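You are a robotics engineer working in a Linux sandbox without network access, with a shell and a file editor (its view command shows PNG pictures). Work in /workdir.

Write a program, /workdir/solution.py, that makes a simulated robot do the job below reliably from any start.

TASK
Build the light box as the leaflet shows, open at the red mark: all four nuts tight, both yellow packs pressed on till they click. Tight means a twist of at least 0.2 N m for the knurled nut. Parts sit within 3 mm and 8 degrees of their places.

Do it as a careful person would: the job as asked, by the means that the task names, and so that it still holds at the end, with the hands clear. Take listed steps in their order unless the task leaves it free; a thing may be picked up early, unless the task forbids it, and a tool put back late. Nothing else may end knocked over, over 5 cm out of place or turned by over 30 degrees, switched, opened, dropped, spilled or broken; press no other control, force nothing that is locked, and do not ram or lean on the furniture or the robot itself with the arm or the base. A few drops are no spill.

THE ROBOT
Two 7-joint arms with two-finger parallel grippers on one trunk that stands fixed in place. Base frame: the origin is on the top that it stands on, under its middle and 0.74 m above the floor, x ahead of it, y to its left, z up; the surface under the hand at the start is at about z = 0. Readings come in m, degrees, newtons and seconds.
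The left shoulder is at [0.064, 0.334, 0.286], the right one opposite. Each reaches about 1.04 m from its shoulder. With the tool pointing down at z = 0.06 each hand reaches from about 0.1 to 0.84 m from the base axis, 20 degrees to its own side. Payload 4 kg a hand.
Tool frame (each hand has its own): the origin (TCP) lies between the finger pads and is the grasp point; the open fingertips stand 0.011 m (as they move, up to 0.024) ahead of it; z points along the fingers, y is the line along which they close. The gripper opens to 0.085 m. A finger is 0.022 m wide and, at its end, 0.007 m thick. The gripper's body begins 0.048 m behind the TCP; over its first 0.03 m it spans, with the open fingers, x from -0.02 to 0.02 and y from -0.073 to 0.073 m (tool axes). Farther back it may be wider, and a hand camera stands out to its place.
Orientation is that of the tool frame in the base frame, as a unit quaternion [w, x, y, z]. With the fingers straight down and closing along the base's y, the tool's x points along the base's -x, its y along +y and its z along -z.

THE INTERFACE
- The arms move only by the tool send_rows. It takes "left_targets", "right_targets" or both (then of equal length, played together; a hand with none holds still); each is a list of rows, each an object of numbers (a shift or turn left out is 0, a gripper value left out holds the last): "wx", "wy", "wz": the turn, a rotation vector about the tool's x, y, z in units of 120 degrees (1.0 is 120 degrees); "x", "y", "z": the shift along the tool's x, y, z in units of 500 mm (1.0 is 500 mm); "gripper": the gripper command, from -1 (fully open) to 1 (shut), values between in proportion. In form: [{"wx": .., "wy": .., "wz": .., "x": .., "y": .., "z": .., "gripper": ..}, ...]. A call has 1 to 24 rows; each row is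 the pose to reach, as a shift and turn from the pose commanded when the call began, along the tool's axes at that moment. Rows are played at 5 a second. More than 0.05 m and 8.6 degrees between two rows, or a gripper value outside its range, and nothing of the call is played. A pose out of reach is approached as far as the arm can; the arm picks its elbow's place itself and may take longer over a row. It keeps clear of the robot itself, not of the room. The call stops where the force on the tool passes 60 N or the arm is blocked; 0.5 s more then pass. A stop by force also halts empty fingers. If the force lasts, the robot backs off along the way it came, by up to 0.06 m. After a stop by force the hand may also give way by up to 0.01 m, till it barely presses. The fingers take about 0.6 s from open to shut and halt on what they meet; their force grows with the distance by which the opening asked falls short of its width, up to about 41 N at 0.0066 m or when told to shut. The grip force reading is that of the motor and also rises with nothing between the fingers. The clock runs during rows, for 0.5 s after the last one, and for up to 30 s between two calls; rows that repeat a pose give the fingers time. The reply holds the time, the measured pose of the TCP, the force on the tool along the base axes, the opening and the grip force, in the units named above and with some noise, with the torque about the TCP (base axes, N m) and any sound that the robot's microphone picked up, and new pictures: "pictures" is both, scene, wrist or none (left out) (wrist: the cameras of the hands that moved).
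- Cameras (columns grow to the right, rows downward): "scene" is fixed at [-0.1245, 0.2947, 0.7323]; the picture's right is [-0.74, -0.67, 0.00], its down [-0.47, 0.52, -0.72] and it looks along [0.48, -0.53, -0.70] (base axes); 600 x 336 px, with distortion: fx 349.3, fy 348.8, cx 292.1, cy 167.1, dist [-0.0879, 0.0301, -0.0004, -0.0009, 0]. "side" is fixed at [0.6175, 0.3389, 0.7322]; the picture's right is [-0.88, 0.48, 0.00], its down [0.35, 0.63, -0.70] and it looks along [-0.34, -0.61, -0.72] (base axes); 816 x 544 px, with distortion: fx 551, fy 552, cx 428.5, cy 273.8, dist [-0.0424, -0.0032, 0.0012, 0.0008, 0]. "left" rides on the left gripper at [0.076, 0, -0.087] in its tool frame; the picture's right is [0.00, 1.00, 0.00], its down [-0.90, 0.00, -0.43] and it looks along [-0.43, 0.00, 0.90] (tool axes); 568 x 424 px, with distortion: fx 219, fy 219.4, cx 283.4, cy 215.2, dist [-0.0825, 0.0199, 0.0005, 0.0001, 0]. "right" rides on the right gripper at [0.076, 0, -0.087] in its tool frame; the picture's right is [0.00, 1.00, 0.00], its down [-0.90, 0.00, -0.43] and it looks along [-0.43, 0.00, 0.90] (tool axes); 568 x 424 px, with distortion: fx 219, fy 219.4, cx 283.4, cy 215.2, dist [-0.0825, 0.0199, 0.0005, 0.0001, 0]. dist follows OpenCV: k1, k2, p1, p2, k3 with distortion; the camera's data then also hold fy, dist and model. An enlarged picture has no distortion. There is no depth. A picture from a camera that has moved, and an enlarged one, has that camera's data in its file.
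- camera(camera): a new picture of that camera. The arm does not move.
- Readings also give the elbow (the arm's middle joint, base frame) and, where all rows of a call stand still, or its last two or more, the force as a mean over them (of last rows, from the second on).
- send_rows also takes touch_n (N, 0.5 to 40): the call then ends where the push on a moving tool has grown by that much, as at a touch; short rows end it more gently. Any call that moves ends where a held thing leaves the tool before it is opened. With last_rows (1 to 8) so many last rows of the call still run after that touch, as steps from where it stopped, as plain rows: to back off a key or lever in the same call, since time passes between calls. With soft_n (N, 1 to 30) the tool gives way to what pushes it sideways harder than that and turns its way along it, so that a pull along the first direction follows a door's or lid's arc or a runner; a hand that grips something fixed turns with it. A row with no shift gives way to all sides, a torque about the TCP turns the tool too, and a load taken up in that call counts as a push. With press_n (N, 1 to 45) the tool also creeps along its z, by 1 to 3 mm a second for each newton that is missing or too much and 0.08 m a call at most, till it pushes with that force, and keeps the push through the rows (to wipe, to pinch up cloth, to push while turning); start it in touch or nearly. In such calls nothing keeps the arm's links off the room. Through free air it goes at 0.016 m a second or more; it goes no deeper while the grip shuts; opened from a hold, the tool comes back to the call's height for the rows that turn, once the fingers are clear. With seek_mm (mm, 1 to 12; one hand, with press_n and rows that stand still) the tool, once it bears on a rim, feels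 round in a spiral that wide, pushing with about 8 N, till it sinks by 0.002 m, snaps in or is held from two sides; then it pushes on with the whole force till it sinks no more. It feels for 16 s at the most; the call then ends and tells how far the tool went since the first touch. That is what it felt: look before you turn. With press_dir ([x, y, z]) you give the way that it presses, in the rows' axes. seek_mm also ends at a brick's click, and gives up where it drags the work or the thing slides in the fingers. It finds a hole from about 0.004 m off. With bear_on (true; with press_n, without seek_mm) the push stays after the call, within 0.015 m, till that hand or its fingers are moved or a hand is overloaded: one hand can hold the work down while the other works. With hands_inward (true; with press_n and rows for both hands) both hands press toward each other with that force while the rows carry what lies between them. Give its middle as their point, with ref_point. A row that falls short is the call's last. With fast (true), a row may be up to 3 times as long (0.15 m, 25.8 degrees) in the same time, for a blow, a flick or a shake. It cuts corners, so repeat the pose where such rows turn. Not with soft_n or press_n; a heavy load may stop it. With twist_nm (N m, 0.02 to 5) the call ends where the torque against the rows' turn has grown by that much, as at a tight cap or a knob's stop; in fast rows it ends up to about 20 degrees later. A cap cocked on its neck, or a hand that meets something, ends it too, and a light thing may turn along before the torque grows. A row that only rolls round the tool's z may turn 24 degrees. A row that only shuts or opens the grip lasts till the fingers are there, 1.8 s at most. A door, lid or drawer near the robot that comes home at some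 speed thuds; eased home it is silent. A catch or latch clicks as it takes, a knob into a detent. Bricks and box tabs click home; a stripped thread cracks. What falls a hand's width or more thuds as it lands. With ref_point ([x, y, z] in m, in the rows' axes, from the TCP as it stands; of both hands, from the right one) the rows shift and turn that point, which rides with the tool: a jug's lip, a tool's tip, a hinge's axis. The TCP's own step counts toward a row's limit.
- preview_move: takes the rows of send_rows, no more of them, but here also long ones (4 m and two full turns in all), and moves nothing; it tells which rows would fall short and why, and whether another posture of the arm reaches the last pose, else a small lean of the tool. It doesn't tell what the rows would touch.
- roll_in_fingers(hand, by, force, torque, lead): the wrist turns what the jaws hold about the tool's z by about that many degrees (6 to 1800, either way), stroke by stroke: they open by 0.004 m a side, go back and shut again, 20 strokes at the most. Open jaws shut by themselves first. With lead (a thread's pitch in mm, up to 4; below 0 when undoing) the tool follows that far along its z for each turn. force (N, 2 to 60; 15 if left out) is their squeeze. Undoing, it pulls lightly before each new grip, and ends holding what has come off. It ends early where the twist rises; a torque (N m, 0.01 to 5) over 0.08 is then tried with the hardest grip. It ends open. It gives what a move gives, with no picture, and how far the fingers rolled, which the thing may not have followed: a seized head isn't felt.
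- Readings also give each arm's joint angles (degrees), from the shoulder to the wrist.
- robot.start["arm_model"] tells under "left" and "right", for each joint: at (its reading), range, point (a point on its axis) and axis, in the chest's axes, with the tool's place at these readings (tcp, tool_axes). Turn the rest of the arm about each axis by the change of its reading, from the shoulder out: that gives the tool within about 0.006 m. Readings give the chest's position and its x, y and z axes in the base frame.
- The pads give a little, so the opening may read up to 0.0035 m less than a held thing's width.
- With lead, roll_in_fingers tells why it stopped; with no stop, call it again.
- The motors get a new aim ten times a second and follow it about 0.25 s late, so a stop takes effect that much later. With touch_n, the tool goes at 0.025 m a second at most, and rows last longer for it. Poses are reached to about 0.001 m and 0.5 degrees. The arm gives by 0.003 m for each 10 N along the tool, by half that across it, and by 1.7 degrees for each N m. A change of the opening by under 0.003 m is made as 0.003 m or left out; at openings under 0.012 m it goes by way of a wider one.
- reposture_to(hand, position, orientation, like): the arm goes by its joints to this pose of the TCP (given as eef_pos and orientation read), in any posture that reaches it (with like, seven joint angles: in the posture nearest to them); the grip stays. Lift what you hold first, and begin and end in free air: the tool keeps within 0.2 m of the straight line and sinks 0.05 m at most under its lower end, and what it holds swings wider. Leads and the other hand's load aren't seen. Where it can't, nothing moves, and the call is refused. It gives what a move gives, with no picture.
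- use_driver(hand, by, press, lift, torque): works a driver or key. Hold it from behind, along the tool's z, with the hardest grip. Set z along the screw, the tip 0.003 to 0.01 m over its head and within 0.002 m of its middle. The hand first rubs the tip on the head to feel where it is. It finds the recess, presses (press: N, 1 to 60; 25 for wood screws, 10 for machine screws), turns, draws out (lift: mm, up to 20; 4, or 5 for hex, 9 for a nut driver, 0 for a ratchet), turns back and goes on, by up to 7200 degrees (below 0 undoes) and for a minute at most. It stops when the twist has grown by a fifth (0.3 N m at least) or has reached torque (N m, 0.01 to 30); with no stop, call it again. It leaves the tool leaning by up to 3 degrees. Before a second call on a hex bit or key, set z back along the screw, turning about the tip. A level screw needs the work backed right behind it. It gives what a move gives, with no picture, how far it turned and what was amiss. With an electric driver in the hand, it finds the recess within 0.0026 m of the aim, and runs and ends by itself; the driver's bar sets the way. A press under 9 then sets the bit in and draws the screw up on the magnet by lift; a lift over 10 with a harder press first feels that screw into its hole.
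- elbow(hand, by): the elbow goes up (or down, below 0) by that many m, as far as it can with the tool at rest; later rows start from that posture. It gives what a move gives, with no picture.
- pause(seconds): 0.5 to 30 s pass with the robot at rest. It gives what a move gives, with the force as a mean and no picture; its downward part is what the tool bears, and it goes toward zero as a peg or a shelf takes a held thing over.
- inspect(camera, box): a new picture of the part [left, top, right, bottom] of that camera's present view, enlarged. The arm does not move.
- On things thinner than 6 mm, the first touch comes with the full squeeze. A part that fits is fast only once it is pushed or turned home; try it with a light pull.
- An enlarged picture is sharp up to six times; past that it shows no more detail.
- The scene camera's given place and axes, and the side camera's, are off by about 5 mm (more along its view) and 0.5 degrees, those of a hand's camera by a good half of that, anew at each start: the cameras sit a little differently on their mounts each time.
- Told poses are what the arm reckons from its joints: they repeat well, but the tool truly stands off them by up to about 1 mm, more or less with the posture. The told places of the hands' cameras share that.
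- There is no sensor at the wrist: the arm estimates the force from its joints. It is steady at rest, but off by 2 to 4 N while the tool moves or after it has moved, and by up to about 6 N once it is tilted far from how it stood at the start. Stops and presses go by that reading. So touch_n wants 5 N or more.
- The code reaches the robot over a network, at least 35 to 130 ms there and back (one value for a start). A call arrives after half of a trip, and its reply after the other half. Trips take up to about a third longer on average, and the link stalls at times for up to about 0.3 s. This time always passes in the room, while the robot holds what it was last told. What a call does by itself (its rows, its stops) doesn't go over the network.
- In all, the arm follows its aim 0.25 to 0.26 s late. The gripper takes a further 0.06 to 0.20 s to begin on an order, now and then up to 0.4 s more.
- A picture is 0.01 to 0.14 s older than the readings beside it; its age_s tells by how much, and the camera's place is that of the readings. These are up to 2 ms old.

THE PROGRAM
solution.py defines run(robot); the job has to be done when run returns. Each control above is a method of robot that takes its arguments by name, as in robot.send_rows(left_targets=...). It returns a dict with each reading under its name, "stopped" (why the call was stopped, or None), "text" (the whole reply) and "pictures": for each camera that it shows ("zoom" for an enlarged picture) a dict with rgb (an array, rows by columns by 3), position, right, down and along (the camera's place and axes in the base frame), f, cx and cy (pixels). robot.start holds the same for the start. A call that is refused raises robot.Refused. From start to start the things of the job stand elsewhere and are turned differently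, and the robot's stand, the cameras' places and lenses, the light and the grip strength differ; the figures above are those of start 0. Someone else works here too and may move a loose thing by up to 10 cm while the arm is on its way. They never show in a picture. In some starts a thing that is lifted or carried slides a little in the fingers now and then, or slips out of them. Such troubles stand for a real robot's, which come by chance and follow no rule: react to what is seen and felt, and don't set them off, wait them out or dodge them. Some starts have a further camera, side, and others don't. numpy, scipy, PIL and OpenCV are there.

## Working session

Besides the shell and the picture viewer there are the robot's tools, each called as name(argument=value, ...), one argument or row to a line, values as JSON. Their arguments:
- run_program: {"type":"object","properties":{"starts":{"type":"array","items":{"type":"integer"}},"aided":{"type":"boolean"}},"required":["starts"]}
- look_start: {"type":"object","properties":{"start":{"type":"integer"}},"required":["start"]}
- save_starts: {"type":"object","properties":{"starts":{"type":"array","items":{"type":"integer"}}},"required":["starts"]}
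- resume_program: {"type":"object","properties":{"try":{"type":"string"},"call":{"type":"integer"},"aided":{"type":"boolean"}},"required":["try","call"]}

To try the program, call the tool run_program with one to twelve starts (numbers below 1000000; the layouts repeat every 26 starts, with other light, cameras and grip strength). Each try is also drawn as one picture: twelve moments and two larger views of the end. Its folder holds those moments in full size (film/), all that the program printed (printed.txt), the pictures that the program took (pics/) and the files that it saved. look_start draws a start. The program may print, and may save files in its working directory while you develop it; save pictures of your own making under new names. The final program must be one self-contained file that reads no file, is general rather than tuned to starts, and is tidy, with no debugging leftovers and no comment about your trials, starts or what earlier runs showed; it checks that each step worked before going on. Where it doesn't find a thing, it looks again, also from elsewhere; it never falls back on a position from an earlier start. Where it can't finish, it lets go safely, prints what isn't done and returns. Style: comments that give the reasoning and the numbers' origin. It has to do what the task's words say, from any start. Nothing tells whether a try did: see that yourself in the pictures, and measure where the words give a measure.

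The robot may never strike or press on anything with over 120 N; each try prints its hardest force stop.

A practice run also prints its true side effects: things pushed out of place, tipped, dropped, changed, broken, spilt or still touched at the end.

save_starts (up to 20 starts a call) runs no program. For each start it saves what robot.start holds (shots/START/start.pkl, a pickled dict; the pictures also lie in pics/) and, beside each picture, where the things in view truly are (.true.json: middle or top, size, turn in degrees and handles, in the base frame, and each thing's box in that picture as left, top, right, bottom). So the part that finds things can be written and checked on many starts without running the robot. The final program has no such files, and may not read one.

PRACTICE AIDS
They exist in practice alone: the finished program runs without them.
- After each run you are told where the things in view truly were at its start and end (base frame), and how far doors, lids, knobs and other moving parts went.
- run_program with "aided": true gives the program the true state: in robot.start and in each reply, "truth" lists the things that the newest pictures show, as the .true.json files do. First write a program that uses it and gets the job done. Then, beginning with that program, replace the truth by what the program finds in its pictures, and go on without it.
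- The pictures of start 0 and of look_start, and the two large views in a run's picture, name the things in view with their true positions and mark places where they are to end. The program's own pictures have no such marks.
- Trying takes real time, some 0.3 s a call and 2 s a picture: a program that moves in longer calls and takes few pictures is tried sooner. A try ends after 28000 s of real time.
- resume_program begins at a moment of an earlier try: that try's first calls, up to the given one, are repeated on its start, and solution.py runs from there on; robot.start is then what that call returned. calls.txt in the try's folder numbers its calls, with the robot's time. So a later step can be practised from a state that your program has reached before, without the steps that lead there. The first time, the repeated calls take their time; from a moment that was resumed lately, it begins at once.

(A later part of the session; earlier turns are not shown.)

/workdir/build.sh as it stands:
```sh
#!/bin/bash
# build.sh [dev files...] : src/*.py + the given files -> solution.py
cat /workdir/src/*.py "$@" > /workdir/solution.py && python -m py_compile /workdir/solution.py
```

```bash
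cd /workdir && cat src/80_build.py
```

```text
# ---------------------------------------------------------------- building

class Step:
    """One part of the leaflet.  entry is the height at which it meets its guide; it
    counts as in place if it stops less than slack above its place (in the base's frame)."""

    def __init__(self, kind, place, entry, slack):
        self.kind, self.place, self.entry, self.slack = kind, place, entry, slack * MM


# The red mark is on the base's -y side.  A nut meets its thread 6.6 mm above its place,
# a pack its contacts 2.4 mm above; each slack is well under what a part on a rim would show.
LEAFLET = ([Step(PUCK, flat(0, 0, RECESS_FLOOR, 0), PLATE, 3)]
           + [Step(POST, flat(x, y, PLATE, 0), ROD_TOP, 32) for x, y in RODS]
           + [Step(BACKDROP, flat(0, 0.065, PLATE, 0), POST_TOP, 30)]
           + [Step(DIFFUSER, flat(x, 0, PLATE, 90), POST_TOP, 30) for x in (0.09, -0.09)]
           + [Step(RAIL, flat(x, 0, POST_TOP, 90), ROD_TOP, 9) for x in (0.09, -0.09)]
           + [Step(BAR, flat(0, y, RAIL_TOP, 0), ROD_TOP, 9) for y in (0.065, -0.065)]
           + [Step(NUT, flat(x, y, BAR_TOP, 0), ROD_TOP, 9) for x, y in RODS]
           + [Step(PACK, flat(0, y, BAR_TOP, 0), BAR_TOP + 4 * MM, 5.5) for y in (0.065, -0.065)])
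THREAD = 6.6 * MM
MARK = np.c_[rectangle(12 * MM, 2 * MM, 0, -0.074), [PLATE] * 4]


class Builder(Worker):
    """Works through the leaflet."""

    def __init__(self, robot):
        super().__init__(robot)
        self.todo, self.surveys, self.clicked, self.at_first = list(LEAFLET), 0, False, None

    def overlook(self):
        """Pictures of the whole work place, each time from somewhat other places."""
        room, aside = self.room, circle(0.05, n=5)[2 * self.surveys % 5] * (self.surveys > 0)
        self.surveys += 1
        views = []
        if self.wood is None:
            self.travel(hand_pose([0.42, -0.17, 0.35], 0))
            views.append(self.look())
            self.wood = wood_tint(views[0])
            room.wall = Clutter(views, self.wood, []).wall
        right, middle, left = room.wall + 0.15, room.wall + 0.42, min(room.wall + 0.66, 0.08)
        for place in ((0.45, right), (0.45, middle), (0.42, left), (0.22, left), (0.22, middle), (0.22, right)):
            # Close to the shoulder the elbow swings back, where it may meet the wall.
            poses = [hand_pose([*(place + aside + [ahead, 0]), 0.35], 0) for ahead in np.arange(5) * 0.025]
            self.travel(max(poses, key=lambda T: min(room.clearance([T], self.arm.opening, self.load())[0], 0.015)))
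            views.append(self.look())
        return views

    def find_base(self, views):
        """The plate looks the same from both ends; the red mark tells them apart
        at first, and later the way that it stood before."""
        room = self.room
        guesses = [t.pose for t in sightings(views, self.wood, BASE, 0, [], 3)] + ([] if room.base is None else [room.base])
        if room.base is not None:
            guesses = [T @ rot("z", 180 * (T[:3, 0] @ room.base[:3, 0] < 0)) for T in guesses]
        found = max((fit(views, room.box(), T, on_table(6 * MM, 3)) for T in guesses), key=lambda f: f.quality, default=Fit(None))
        if found.quality < 0.5:
            raise Trouble("the base isn't in sight")
        if room.base is None:
            ends = [found.pose, found.pose @ rot("z", 180)]
            red = [colour_at(views, self.wood, "mark", apply(T, MARK)) for T in ends]
            if max(red) < 3 * min(red) + 0.02:
                raise Trouble("the red mark can't be made out")
            found.pose = ends[np.argmax(red)]
        room.base = found.pose

    def survey(self):
        """Find the base, the parts that are still to go in, and what else stands around."""
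        room = self.room
        self.arm.reposture(PARKED, "left")
        views = self.overlook()
        self.find_base(views)
        if not self.calibrated:
            self.calibrate()
            for view in views:
                view.mount = self.mount
            # Tall things first, since they hide the low ones.
            for kind in (POST, BACKDROP, DIFFUSER, RAIL, BAR, PUCK, PACK, NUT):
                room.loose += detect(views, self.wood, kind, self.missing(kind), [Thing(BASE, room.base)] + room.loose)
            self.at_first = views, [Thing(BASE, room.base), *map(copy, room.loose)]
        else:
            room.loose = [t for t in room.loose if self.unmoved(t, views)]
        room.clutter = Clutter(views, self.wood, room.bodies())
        room.wall = room.clutter.wall
        if self.missing(self.todo[0].kind):
            self.recover(self.todo[0], views)
            room.clutter = Clutter(views, self.wood, room.bodies())

    def unmoved(self, thing, views):
        found = rated(views, self.wood, thing, standing(thing.kind, 2 * MM, 1), self.room.bodies(thing))
        return found.quality > 0.68 and np.linalg.norm(found.middle - thing.middle) < 4 * MM

    def missing(self, kind):
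        return sum(step.kind is kind for step in self.todo) - sum(t.kind.name == kind.name for t in self.room.loose)

    def doubted(self, thing):
        """The thing, marked down if it lies inside a known body, or if the first survey showed it
        where no part was, as it does a bottle of the part's colour or a drawing on the leaflet."""
        views, parts = self.at_first
        then = rated(views, self.wood, thing, askew(thing.kind, 3 * MM, 3), [(t.kind.shape, t.pose) for t in parts])
        old = then.quality > LIKELY and not any(overlap(thing, t) for t in parts if t.kind.name == thing.kind.name)
        P = apply(thing.pose, np.vstack([thing.kind.skin, thing.kind.skin * [1, 1, 0.5]]))
        inside = any(s.distance(apply(inv(T), P)).min() < -3 * MM for shape, T in self.room.bodies() for s in shape.solids)
        return Thing(thing.kind, thing.pose, thing.quality - 0.25 * old - 0.5 * inside)

    def recover(self, step, views):
        """Look for parts that were dropped or moved: on the table, the base and the holders, and at their place in the box."""
        room, kind, missing = self.room, step.kind, self.missing(step.kind)
        guesses = hunt(views, self.wood, kind, (0, 0.012, max(0.022, step.place[2, 3])), room.bodies(), missing + 3)
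        guesses = best_first(map(self.doubted, guesses))[:5]
        sure, found = [t for t in guesses if t.quality > 0.7], []
        for guess in sure + [Thing(kind, room.base @ step.place, 0)] + [t for t in guesses[len(sure):] if t.quality > 0.3]:
            if sum(t.quality > SEEN for t in found) < missing:
                found = best_first(found + [self.doubted(self.examine(guess))])
        room.loose += [t for t in found if t.quality > LIKELY][:missing]

    def fetch(self, step):
        """Take up the handiest part for this step; returns its place, turned to suit the hand.
        One that has fallen over or onto the base goes first, since it may be in the way of the others."""
        room, kind = self.room, step.kind
        things, goals = [t for t in room.loose if t.kind.name == kind.name], [room.base @ step.place]
        raised_again = list(filter(None, [self.stand_up(t) for t in things if t.kind is not kind]))
        things = raised_again or [t for t in room.loose if t.kind is kind]
        if not things:
            raise Trouble(f"no {kind.name} is in sight that the hand can get at")
        cost, plan, thing = min((room.plan(t, goals, kind) + (t,) for t in things),
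                                key=lambda option: option[0] - 20 * overlap(option[2], Thing(BASE, room.base)))
        if cost > 12 and kind not in PANELS and self.relay(thing, room.free_spots(thing, kind), kind, cost - 4):
            cost, plan = room.plan(thing, goals, kind)
        if plan is None:
            raise Trouble(f"the hand can't get at the {kind.name}")
        grip, thing.pose, target = plan
        self.take(thing, grip)
        return inv(room.base) @ target

    def guide(self, kind, place):
        """What leads the part to its place: the recess, the bar, or the rod or post at the camera's end.
        Returns its shape, its pose on the base, points that the camera must see, and its play."""
        if kind is PUCK:
            return RECESS, frame(), RECESS.points[::6, 0], on_table(3 * MM)
        if kind is PACK:
            return BAR.shape, shifted(place, -UP * BAR.height), PACK.corners[::2] * 1.2 + UP * BAR.height, on_table(3 * MM, 1)
        end = apply(place, self.grasp[:3, 0] * [kind.length / 2, 0, 0])
        x, y = min(RODS, key=lambda rod: np.linalg.norm(rod - end[:2]))
        if kind in PANELS:
            return POST.shape, frame((x, y, PLATE)), POST.corners[1::2], on_table(2 * MM, 3)
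        tip = Solid(rectangle(8 * MM, 8 * MM), max(place[2, 3], POST_TOP), ROD_TOP)
        return rods_shape([(0, 0)]), frame((x, y, 0)), tip.corners, on_table(2 * MM)

    def hover(self, place, points):
        """Hold the part over its place, no farther back or aside than it takes to see these points past it."""
        room = self.room
        hand = raised(room.base @ place @ self.grasp, self.load())

        def merit(T):
            free = reachable(T) and room.clearance([T], self.arm.opening, self.load())[0] > 5 * MM
            return free, self.foresee(T).shows(points).sum()

        steps = [(0, 0), (12, 0), (25, 0), (40, 0)] + [(back, side) for back in (0, 25) for side in (25, -25, 45, -45)]
        self.travel(max((shifted(hand, upright(hand)[:3, :2] @ [-back, side] * MM) for back, side in steps), key=merit))

    def sight(self, kind, place, again):
        """Measure both the held part and its guide; returns the hand's pose for the seated part.
        One camera sees both from one spot, so most of its error drops out."""
        room = self.room
        shape, at, points, play = self.guide(kind, place)
        self.hover(place, apply(room.base @ at, points))
        self.gauge()
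        slide = np.abs(untwist(self.taken @ inv(self.grasp))) > np.repeat([2 * MM, 0.7 * DEG], 3)
        if kind in PANELS and (again or slide.any()):
            self.show()
            self.hover(place, apply(room.base @ at, points))
        found = fit([self.look()], room.box(), room.base, on_table(6 * MM, 2))
        if found.quality < 0.4:
            raise Trouble("the base isn't where it was")
        room.base = found.pose
        guess = room.base @ at
        others = [(s, T) for s, T in room.bodies() if s is not BASE.shape and (s is not shape or apart(T, guess) > 5 * MM)]
        found = fit([self.look(apply(guess, points), 10)], shape, guess, play, others)
        return shifted(room.base @ place, (found.pose - guess)[:3, 3] * (found.quality > 0.5)) @ self.grasp

    def lower(self, step, seat):
        """Down toward the seat, by touch; whether the part got there.  If not, the hand is back above the guide."""
        arm = self.arm
        entry = shifted(seat, UP * (step.entry - step.place[2, 3]))
        if arm.pose[2, 3] > entry[2, 3] + 0.012:
            arm.move(shifted(entry, UP * (arm.aim[2, 3] - entry[2, 3])), 0.015)
            if arm.move(shifted(entry, UP * 0.02), 0.02, touch_n=12):
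                raise Trouble(f"the {step.kind.name} met something above its place")
        caught = arm.move(shifted(entry, UP * 0.004), 0.008, touch_n=8) or arm.move(shifted(entry, -UP * 0.005), MM, touch_n=5)
        # Once it is in its guide, friction may stop it on the way, so try a little harder.
        for force in () if caught else (8, 12, 16):
            if arm.pose[2, 3] > seat[2, 3] + step.slack:
                arm.move(shifted(seat, -UP * 0.002), 0.003, touch_n=force)
        # A panel that stops short has slid in the jaws, or has pivoted and stands askew in its grooves.
        short = arm.pose[2, 3] - seat[2, 3]
        if short < step.slack and (short < 6 * MM or step.kind not in PANELS or self.spot(step)):
            return True
        arm.move(shifted(arm.aim, UP * (entry[2, 3] + 0.008 - arm.aim[2, 3])), 0.005)
        return False

    def insert(self, step, place):
        """Guides leave about a millimetre of play.  If the part lands on a rim, measure
        again, since it may have slid in the jaws, and then feel round that far."""
        ring = circle(2.6 * MM, n=6)[[0, 3, 1, 4, 2, 5]]
        for attempt, (x, y) in enumerate([(0, 0), (0, 0), *ring]):
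            if self.lower(step, shifted(self.sight(step.kind, place, attempt > 0), (x, y, 0))):
                return
        raise Trouble(f"the {step.kind.name} doesn't go into its place")

    def spot(self, step):
        """The part of this step if the hand camera, from above its place, sees it there; else None."""
        room, kind = self.room, step.kind
        T = shifted(room.base @ step.place, UP * THREAD * (kind is NUT))
        view = self.look(apply(T, kind.corners), 14, MM / 3, at_held=True)
        found = fit([view], kind.shape, T, on_table(2 * MM, 0 if kind.round else 1) + [(Z, 3 * MM)], room.bodies())
        colour = colour_at([view], self.wood, kind.name, apply(found.pose, kind.skin), room.bodies())
        # The empty recess has the puck's outline, and the bare bar has edges like a pack's.
        least_edges, least_colour = {PUCK: (0.5, 0.1), PACK: (0.4, 0.22), RAIL: (0.75, 0),
                                     BAR: (0.75, 0.1), BACKDROP: (0.75, 0)}.get(kind, (0.6, 0))
        return Thing(kind, found.pose) if found.quality > least_edges and colour >= least_colour else None

    def in_place(self, step, thing):
        """Whether a part that was found after a mishap has stayed in its place or slid into it."""
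        kind, off = step.kind, inv(self.room.base @ step.place) @ thing.pose
        miss = apply(off, UP * kind.height / 2) - UP * kind.height / 2
        miss[2] -= np.clip(miss[2], 0, THREAD * (kind is NUT))
        straight = off[2, 2] > np.cos(4 * DEG) and (kind.round or abs(wrap(yaw_of(off), kind.symmetry)) < 4)
        return thing.kind is kind and straight and np.linalg.norm(miss) < 2.5 * MM and (self.clicked or kind is not PACK)

    def press_home(self):
        """Push the held pack on with 50 N at most; whether it clicked."""
        arm = self.arm
        arm.heard = ""
        # The arm gives 3 mm for each 10 N, so each row adds under 7 N.
        for _ in range(12):
            if "snap" in arm.heard or arm.force > 46 or arm.play([shifted(arm.aim, -UP * 0.002)]):
                break
        arm.play([shifted(arm.aim, UP * arm.force * 0.3 * MM)])
        # A pack that stands a light pull is home even if its click went unheard.
        self.clicked = "snap" in arm.heard or arm.move(shifted(arm.pose, UP * 0.008), MM, touch_n=6)
        return self.clicked

    def press_on(self, step, place):
        """A pack that has tumbled doesn't show which way up it is.  On its side it is 2 mm narrower in
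        the jaws, and upside down it won't click; then it is rolled over on the table for another try."""
        on_side = self.arm.opening < PACK.width - MM
        for _ in range(0 if on_side else 2):
            self.insert(step, place)
            if self.press_home():
                return
        self.put_back()
        self.held.kind = ON_SIDE if on_side else UPSIDE_DOWN
        self.stand_up(self.held)
        raise Trouble("the pack lay on its side" if on_side else "the pack didn't click")

    def tighten(self, nut):
        """Run a nut down its thread (1 mm pitch, six turns) with an upright hand centred on it.  The wrist's
        torque reading is coarse, so ask for well over 0.2 N m and take a stop only when it repeats."""
        arm, p = self.arm, nut.pose[:3, 3]
        nut.pose, grip = flat(*p, azimuth(p)), Grip(NUT)
        grip.coming = shifted(grip.coming, UP * 0.002)
        self.reach_for(nut, grip)
        stops = 0
        for _ in range(9):
            stopped = arm.call("roll_in_fingers", hand="right", by=720, lead=1.0, torque=0.38, force=25)
            stops = stops + 1 if stopped and "torque" in stopped else 0
            if stops == 2 or stopped and not stops:
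                break
        self.rise()
        if stops < 2:
            raise Trouble("the nut didn't get tight")

    def build(self, step):
        room, kind = self.room, step.kind
        part = next((t for t in room.loose if self.in_place(step, t)), None)
        if part:
            room.loose.remove(part)
        else:
            (self.press_on if kind is PACK else self.insert)(step, self.fetch(step))
            self.release()
            part = self.spot(step)
            if part is None:
                raise Trouble(f"the {kind.name} isn't seen in its place")
        if kind is NUT:
            self.tighten(part)
        room.built.append(Thing(kind, step.place))
        self.clicked = False

    def put_back(self):
        """Empty the hand: where the part came from, or else on open table."""
        if self.arm.holding:
            kind = self.held.kind
            try:
                self.set_down(self.held.pose, kind)
            except Dropped:
                raise
            except Trouble:
                for T in self.room.free_spots(self.held, kind, 1)[:1]:
                    self.set_down(T, kind)

    def work(self):
        """After any trouble the hand is emptied and the table surveyed anew before the step is tried again."""
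        failures, unsure = 0, True
        while self.todo and failures < 10:
            # The hand's shape is drawn a little large, so as a last resort it may seem to graze things.
            self.room.least_gap = 2 * MM if failures < 3 else -3 * MM
            try:
                if unsure:
                    self.put_back()
                    self.survey()
                self.build(self.todo[0])
            except (Trouble, ValueError, cv2.error) as trouble:
                # A picture on which a fit breaks down is cured in the same way, by looking again.
                print(f"{self.todo[0].kind.name}: {trouble}")
                failures, unsure = failures + 1, True
            else:
                self.todo.pop(0)
                failures, unsure = 0, False

    def review(self):
        """A last look from above; the names of the parts on top of the box that it doesn't show in their places."""
        room, middle = self.room, self.room.base[:3, 3]
        self.travel(hand_pose(middle + UP * 0.3, azimuth(middle)))
        view = self.look(apply(room.base, BASE.corners) + UP * BAR_TOP, 14)
        return [t.kind.name for t in room.built if t.pose[2, 3] >= POST_TOP
                and fit([view], t.kind.shape, room.base @ t.pose, on_table(3 * MM), room.bodies(t)).quality < 0.4]

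    def leave(self):
        """Empty the hand, take it well clear of everything and tell how the job stands."""
        undone = [step.kind.name for step in self.todo]
        with suppress(Trouble):
            self.put_back()
            undone = undone or self.review()
        with suppress(Trouble):
            self.travel(hand_pose([0.35, -0.17, 0.35], 0))
        print("not done: " + ", ".join(undone) if undone else "the light box is built")


def run(robot):
    builder = Builder(robot)
    try:
        builder.work()
    finally:
        builder.leave()
```

```bash
cd /workdir && cat src/70_job.py
```

```text
# ---------------------------------------------------------------- looking and handling

def finger_shape(opening):
    """The fingers and their links, as far as they hide things from the hand camera."""
    shape, h, t = Shape(), opening / 2, tips_ahead(opening)
    for s in (-1, 1):
        shape.solid(rectangle(0.022, 0.006, 0, s * (h + 0.0048)), t - 0.04, t)
        shape.solid(rectangle(0.03, 0.03, 0, s * (h + 0.018)), -0.06, t - 0.03)
    return shape.solid(rectangle(0.04, 0.14), -0.09, -0.06)


def likeliest(shift, noise):
    """How a part has moved in the jaws, from a measured shift.  One picture hardly tells a
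    shift along its view from none, so weigh it against what is usual: a firm hold, or a slide."""
    cases = []
    for chance, spread in ((0.85, (0.7, 0.7, 0.4, 0.3, 0.4, 0.4)), (0.15, (2, 0.7, 8, 0.3, 3, 0.4))):
        prior = np.diag((np.repeat([MM, DEG], 3) * spread) ** 2)
        weighed = np.linalg.solve(prior + noise, shift)
        cases.append((2 * np.log(chance) - shift @ weighed - np.linalg.slogdet(prior + noise)[1], prior @ weighed))
    return max(cases, key=lambda case: case[0])[1]


# The left hand: out of the way, and looking at what the right one holds up over the middle of the table.
PARKED, WATCHING, SHOWING = hand_pose([0.3, 0.55, 0.36], 40), hand_pose([0.35, 0.42, 0.34], 90, 42), [0.35, -0.02, 0.3]


# In enlarged views from three sides a part fits to over 0.6, or to about 0.5 in
# deep shadow or against a pattern.  Look-alikes such as empty holders stay under 0.45.
SEEN, LIKELY = 0.57, 0.45


class Worker:
    """Looks at things, takes them up and sets them down."""

    def __init__(self, robot):
        self.arm, self.room = Arm(robot), Room()
        self.wide = View(robot.start["pictures"]["right"])
        self.camera = inv(self.arm.pose) @ self.wide.told
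        self.mount, self.calibrated, self.wood = np.eye(4), False, None
        # The held thing; the hand in its frame when it was taken, and as last measured.
        self.held = self.taken = self.grasp = None

    def foresee(self, hand):
        """The hand camera's view from this pose, without its picture."""
        view = self.wide
        view.told, view.mount, view.blockers = hand @ self.camera, self.mount, [(finger_shape(self.arm.opening), hand)]
        if self.arm.holding:
            view.blockers.append((self.held.kind.shape, hand @ inv(self.grasp)))
        return view

    def zoom(self, camera, wide, points, margin, pixel=0.0):
        """The part of a camera's wide view that shows these points, enlarged
        6 times at most, and no more than till a pixel there is of this size."""
        uv = np.clip(wide.project(points), 0, wide.size)
        low, high = uv.min(0) - margin, uv.max(0) + margin
        least = pixel * wide.focal[0] / np.linalg.norm(points.mean(0) - wide.pose[:3, 3])
        half = np.clip(max(*(high - low) / wide.size, least), 1 / 6, 1) * wide.size / 2
        middle = np.clip((low + high) / 2, half, wide.size - half)
        return self.arm.picture(camera, np.rint(np.r_[middle - half, middle + half]).astype(int).tolist())

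    def look(self, points=None, margin=8, pixel=0.0, at_held=False):
        """A view by the hand camera: all of it, or enlarged to these points."""
        wide = self.foresee(self.arm.pose)
        picture = self.arm.picture("right") if points is None else self.zoom("right", wide, points, margin, pixel)
        return View(picture, self.mount, wide.blockers[:1 if at_held else 2])

    def load(self):
        return apply(inv(self.grasp), self.held.kind.corners) if self.arm.holding else ()

    def rise(self):
        high = raised(self.arm.aim, self.load())
        if high[2, 3] > self.arm.aim[2, 3] + MM and self.arm.move(high, 0.015):
            raise Trouble("the hand was stopped on its way up")

    def travel(self, T):
        """Up to cruising height and across to above T.  Long ways go by the joints,
        since rows that turn the hand swing the elbow out toward the wall."""
        self.rise()
        arm, load = self.arm, self.load()
        goal = raised(T, load)
        if (np.abs(untwist(inv(arm.aim) @ goal)) < np.repeat([0.07, 6 * DEG], 3)).all() and not arm.move(goal, 0.015):
            return
        for stop in self.room.route(arm.aim, goal, arm.opening, load):
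            self.swing(stop)

    def swing(self, T, halvings=2):
        """The robot refuses some wide swings whole, but makes them in halves."""
        try:
            if self.arm.reposture(T):
                raise Trouble("the arm was stopped on its way")
        except Refused:
            if not halvings:
                raise
            for stop in links((posture(self.arm.aim) + posture(T)) / 2)[1], T:
                self.swing(stop, halvings - 1)

    def calibrate(self):
        """The camera's error on its mount stays with the hand and the plate stays on the table,
        so views of the plate with the wrist turned four ways give both."""
        guess, corners = self.room.base, BASE.corners[1::2]
        views, seen = [], []
        for turn in (-135, -45, 45, 135):
            self.travel(hand_pose(guess[:3, 3], azimuth(guess[:3, 3]) + turn))
            view = self.look(apply(guess, corners), 14)
            rough = on_table(12 * MM, 3) + [(Z, 6 * MM)]
            found = fit([view], BASE.shape, guess, rough)
            found = refine([view], BASE.shape, found.pose, rough + [(ROLL, DEG), (PITCH, DEG)], ())
            if found.quality > 0.6:
                views.append(view)
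                seen.append(view.project(apply(found.pose, corners)))
        if len(views) < 4:
            raise Trouble("the base can't be made out from all sides")

        def base(p):
            return guess @ twist(np.r_[p[6:8], 0, p[8:]])

        def misses(p):
            for view in views:
                view.mount = twist(p[:6])
            pixels = [view.project(apply(base(p), corners)) - uv for view, uv in zip(views, seen)]
            # Corners are good to 0.2 px; the mount is off by about 3 mm and a quarter degree.
            return np.r_[np.ravel(pixels) / 0.2, p[:3] / (3 * MM), p[3:6] / (0.25 * DEG)]

        p = least_squares(misses, np.zeros(11), x_scale=1e-3).x
        self.mount, self.calibrated, self.room.base = twist(p[:6]), True, upright(base(p))

    def near_view(self, thing, reach):
        """Pixels finer than a third of a millimetre would only show where the shapes are a little off."""
        corners = [apply(thing.pose, thing.kind.corners) + (x, y, 0) for x, y in rectangle(2 * reach, 2 * reach)]
        return self.look(np.vstack(corners), 4, MM / 3)

    def measure(self, thing, views, reach, turn):
        """Renew the pose of a loose thing from close views of it."""
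        kind = thing.kind
        others = self.room.bodies(thing) + [(SLOT, thing.pose)] * (kind in PANELS)
        found = fit(views, kind.shape, thing.pose, standing(kind, reach, turn), others)
        if found.quality < 0.4:
            raise Trouble(f"the {kind.name} isn't where it was")
        thing.pose = found.pose

    def viewpoints(self, thing):
        """For each of six sides the four hand poses that best show a thing and its surroundings; the best sides first."""
        room, sides = self.room, []
        corners = np.vstack([apply(thing.pose, thing.kind.corners) + (x, y, 0) for x, y in rectangle(0.04, 0.04)])
        hiding = [(shape, T, 0) for shape, T in room.bodies() + [(Shape(room.fixed), frame())]]
        eye = [*thing.middle[:2], max(0.31, thing.middle[2] + 0.25)]
        # Far from the shoulder, only a hand that leans back gets its camera there.
        hands = [hand_pose((0, 0, 0), azimuth(eye) + turn, lean)
                 for turn, lean in ((0, 0), (60, 0), (-60, 0), (120, 0), (-120, 0), (0, -25), (0, -45))]
        for side in np.c_[circle(2, n=6), np.zeros(6)][[0, 2, 4, 1, 3, 5]]:
            poses = [(out, raised(shifted(T, eye + side * out - apply(T, self.camera[:3, 3]))))
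                     for out in (0.13, 0.09, 0.05, 0.2, 0, -0.05, 0.28) for T in hands]
            # Views from straight above are all alike, so together they wouldn't tell the height.
            poses = [(round(self.foresee(T).shows(corners, hiding).mean() * 5) - (out <= 0), T) for out, T in poses
                     if reachable(T) and min(room.clearance([T], self.arm.opening)) > 0.01]
            sides += [sorted(poses, key=lambda pose: -pose[0])[:4]] * bool(poses)
        return [[T for _, T in side] for side in sorted(sides, key=lambda side: -side[0][0])]

    def examine(self, guess):
        """What enlarged views from three sides make of a thing: its stance, its pose and how well that fits."""
        views, others = [], self.room.bodies()
        for poses in self.viewpoints(guess)[:3]:
            for T in poses:
                with suppress(Trouble):
                    self.travel(T)
                    views.append(self.near_view(guess, 0.02))
                    break
        feet = np.unique(np.maximum(guess.pose[2, 3] + np.array([-0.01, 0, 0.01]), 0))
        # What only one view shows, at its rim, may be anything.
        found = views and [t for t in hunt(views, self.wood, guess.kind, feet, others, 1, [guess])
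                           if np.mean([v.shows(t.middle[None]) for v in views]) > 0.5]
        if not found:
            return guess
        found = leaning(views, self.wood, agreed(views, self.wood, found[0], others), others)
        # Views tell height worst, and most things lie flat on the table, so that pose wins if it fits about as well.
        level = lying(views, self.wood, found, yaw_of(guess.pose), others)
        return level if level.quality > found.quality - 0.03 else found

    def reach_for(self, thing, grip):
        """Bring the open jaws round a thing, looking from high up and again from just above it."""
        arm, kind = self.arm, thing.kind

        def hand(height=0.0):
            return above(thing.gripped @ grip.coming, height)

        self.rise()
        arm.grip(grip.opening)
        # From straight above a panel is a mere line; its ends show well only from the sides.
        views = []
        for aside in (0.055, -0.055) if kind in PANELS else (0,):
            self.travel(shifted(hand(kind.bite + 0.03), upright(thing.pose)[:3, 1] * aside))
            views.append(self.near_view(thing, 8 * MM))
        self.measure(thing, views, 8 * MM, 5)
        near = hand(kind.bite + 0.03)
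        if arm.move(shifted(near, UP * (arm.aim[2, 3] - near[2, 3])), 0.015) or arm.move(near, 0.02, touch_n=12):
            raise Trouble(f"the hand met something above the {kind.name}")
        self.measure(thing, [self.near_view(thing, 3 * MM)] + views * (kind in PANELS), 3 * MM, 1)
        if arm.move(hand(kind.bite + 0.005), 0.01, touch_n=8) or arm.move(hand(), 0.004, touch_n=8):
            # A finger may stop on what lies beside the part; 8 mm of it are enough to hold it.
            short = np.linalg.norm((arm.pose - hand())[:3, 3])
            if short > max(kind.bite - 8 * MM, 3 * MM):
                raise Trouble(f"the fingers met something at the {kind.name}")
            arm.move(hand(short + 1.5 * MM * (short > 3 * MM)))

    def take(self, thing, grip):
        """A thing that can't be taken is looked for anew, and then tried in another grip."""
        arm, room, kind = self.arm, self.room, thing.kind
        try:
            self.reach_for(thing, grip)
            arm.grip(0)
            if not -min(4.5 * MM, grip.span / 2) < arm.opening - grip.span < 3 * MM:
                arm.grip(grip.opening)
                raise Trouble(f"the jaws didn't close on the {kind.name}")
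        except Trouble:
            room.bumps.append(thing.gripped @ grip.coming)
            raise
        finally:
            room.loose.remove(thing)
        # The pads centre the part and lay its faces flat on themselves; along them it stays where it was.
        reached = grip.shut @ inv(thing.gripped @ grip.coming) @ arm.pose
        across = grip.shut[:3, 1] * ((reached - grip.shut)[:3, 3] @ grip.shut[:3, 1])
        self.grasp = self.taken = hand_pose(reached[:3, 3] - across, yaw_of(grip.shut), lean_of(reached))
        self.held, arm.holding, thing.pose = thing, grip.span, arm.pose @ inv(self.grasp)
        self.draw_out()

    def draw_out(self):
        """Draw the held part gently off its peg or out of its slot, and aside if it lies under a rail, which it would unhook."""
        arm = self.arm
        arm.move(above(arm.aim, 0.03), 0.008)

        def gap(aside):
            way = [shifted(arm.aim, (*aside, z)) for z in np.arange(0, 0.12, 0.005)]
            return min(self.room.clearance(way, arm.opening, self.load())[0], 2 * MM)

        if gap((0, 0)) < 0:
            aside = max([(0, 0), *circle(0.03, n=12), *circle(0.06, n=12)], key=gap)
            arm.move(shifted(arm.aim, (*aside, 0)), 0.008, touch_n=8)

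    def gauge(self):
        """Measure how the held part sits in the jaws."""
        kind, hand = self.held.kind, self.arm.pose
        pads = flat(*apply(self.taken, UP * 0.012), yaw_of(self.taken))
        guess, taken = hand @ inv(self.grasp), hand @ inv(self.taken)
        view = self.look(apply(guess, kind.corners), 16, at_held=True)
        free = about(pads, zip(np.eye(6), (2 * MM, MM, 4 * MM, DEG, 2 * DEG, DEG)))
        firm = fit([view], kind.shape, guess, about(pads, [(X, 2 * MM), (Y, MM)]))
        slid = fit([view], kind.shape, shifted(taken, -UP * kind.bite * 0.4),
                   about(pads, [(X, 4 * MM), (Y, MM), (Z, kind.bite * 0.6), (PITCH, 5 * DEG)]))
        firm, slid = (refine([view], kind.shape, f.pose, free, ()) for f in (firm, slid))
        found = slid if slid.quality > firm.quality + 0.08 else firm
        if found.quality > 0.4:
            # Shading moves whole edges by some 0.15 mm, and a part shows about six of them.
            pixels = 0.15 * MM * view.focal[0] / np.linalg.norm(view.pose[:3, 3] - apply(taken, pads[:3, 3]))
            noise = np.linalg.inv(6 * found.hold / pixels ** 2 + np.diag(np.repeat([0.05, 1.0], 3) ** -2))
            shift = likeliest(untwist(inv(taken @ pads) @ found.pose @ pads), noise)
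            self.grasp = inv(pads @ twist(shift) @ inv(pads)) @ self.taken

    def show(self):
        """Measure a held panel, which its own hand sees edge on, with the other hand's camera.  Shown
        both ways round, that camera's error cancels, except along the fingers; the own camera gives that."""
        arm, kind, shifts = self.arm, self.held.kind, []
        middle = inv(self.grasp) @ frame(UP * kind.height / 2)
        for yaw in (0, 180):
            self.travel(hand_pose(SHOWING, yaw))
            arm.reposture(WATCHING, "left")
            guess = arm.pose @ inv(self.grasp)
            picture = self.zoom("left", View(arm.picture("left")), apply(guess, kind.corners), 14)
            view = View(picture, blockers=self.foresee(arm.pose).blockers[:1])
            freedom = about(frame(UP * kind.height / 2), [(X, 0.015), (Y, 0.008), (Z, 0.015), (PITCH, 8 * DEG)])
            found = fit([view], kind.shape, guess, freedom)
            if found.quality > 0.5:
                shifts.append(untwist(inv(guess @ self.grasp @ middle) @ found.pose @ self.grasp @ middle))
        arm.reposture(PARKED, "left")
        if len(shifts) == 2:
            held = middle @ twist(np.mean(shifts, 0) * [1, 0, 1, 0, 1, 0]) @ inv(middle) @ inv(self.grasp)
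            view = self.look(apply(arm.pose @ held, kind.corners), 16, at_held=True)
            found = fit([view], kind.shape, arm.pose @ held, about(inv(held), [(Y, MM), (Z, 0.008)]))
            self.grasp = self.taken = inv(found.pose) @ arm.pose

    def release(self):
        self.arm.grip(self.arm.holding + 2 * self.held.kind.spare)
        self.arm.move(above(self.arm.aim, 0.03), 0.01)
        self.rise()

    def set_down(self, T, stance):
        """Put the held part on the table or its holder, in this stance; it is let go only
        once it stands.  The push also turns back a part that has pivoted in the jaws."""
        arm, kind = self.arm, self.held.kind
        hand = T @ (frame() if stance is kind else kind.tip) @ self.taken
        self.travel(hand)
        arm.move(above(hand, kind.bite + 0.01), 0.02, touch_n=12)
        arm.move(above(hand, -0.005), 0.002, touch_n=12 if kind in PANELS else 6)
        if arm.pose[2, 3] > hand[2, 3] + kind.bite:
            raise Trouble(f"something is in the way of setting the {kind.name} down")
        self.held.kind, self.held.pose = stance, T
        self.room.loose.append(self.held)
        self.release()

    def relay(self, thing, spots, stance, worth):
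        """Move a part to one of these spots in whatever grip it allows, if that costs less than worth."""
        cost, plan = self.room.plan(thing, spots, stance, anyhow=True)
        if cost < worth:
            grip, thing.pose, target = plan
            self.take(thing, grip)
            self.set_down(target, stance)
        return cost < worth

    def tip(self, thing):
        """Tip a part back by a quarter turn.  The hand leans far for that,
        so from a tight spot the part is first moved as it lies."""
        room, kind = self.room, thing.kind
        spots = room.free_spots(thing, kind.before)
        if self.relay(thing, spots, kind.before, 14):
            return True
        roomy = (T for T in room.free_spots(thing, kind) if room.plan(Thing(kind, T), spots, kind.before)[0] < 12)
        self.relay(thing, list(islice(roomy, 16)), kind, 30)
        return self.relay(thing, room.free_spots(thing, kind.before), kind.before, 45)

    def stand_up(self, thing):
        """Tip a fallen part back and see how it then lies, till it is upright.  None if the hand can't get at it."""
        for _ in range(5):
            if thing.kind.before is thing.kind:
                return thing
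            if not self.tip(thing):
                break
            self.room.loose.remove(thing)
            thing = self.examine(thing)
            if thing.quality < LIKELY:
                raise Trouble(f"the {thing.kind.name} isn't where it was set down")
            self.room.loose.append(thing)
        return None
```

```bash
cd /workdir && ./build.sh dev/log.py && wc -l solution.py
```

```text
1919 solution.py
```

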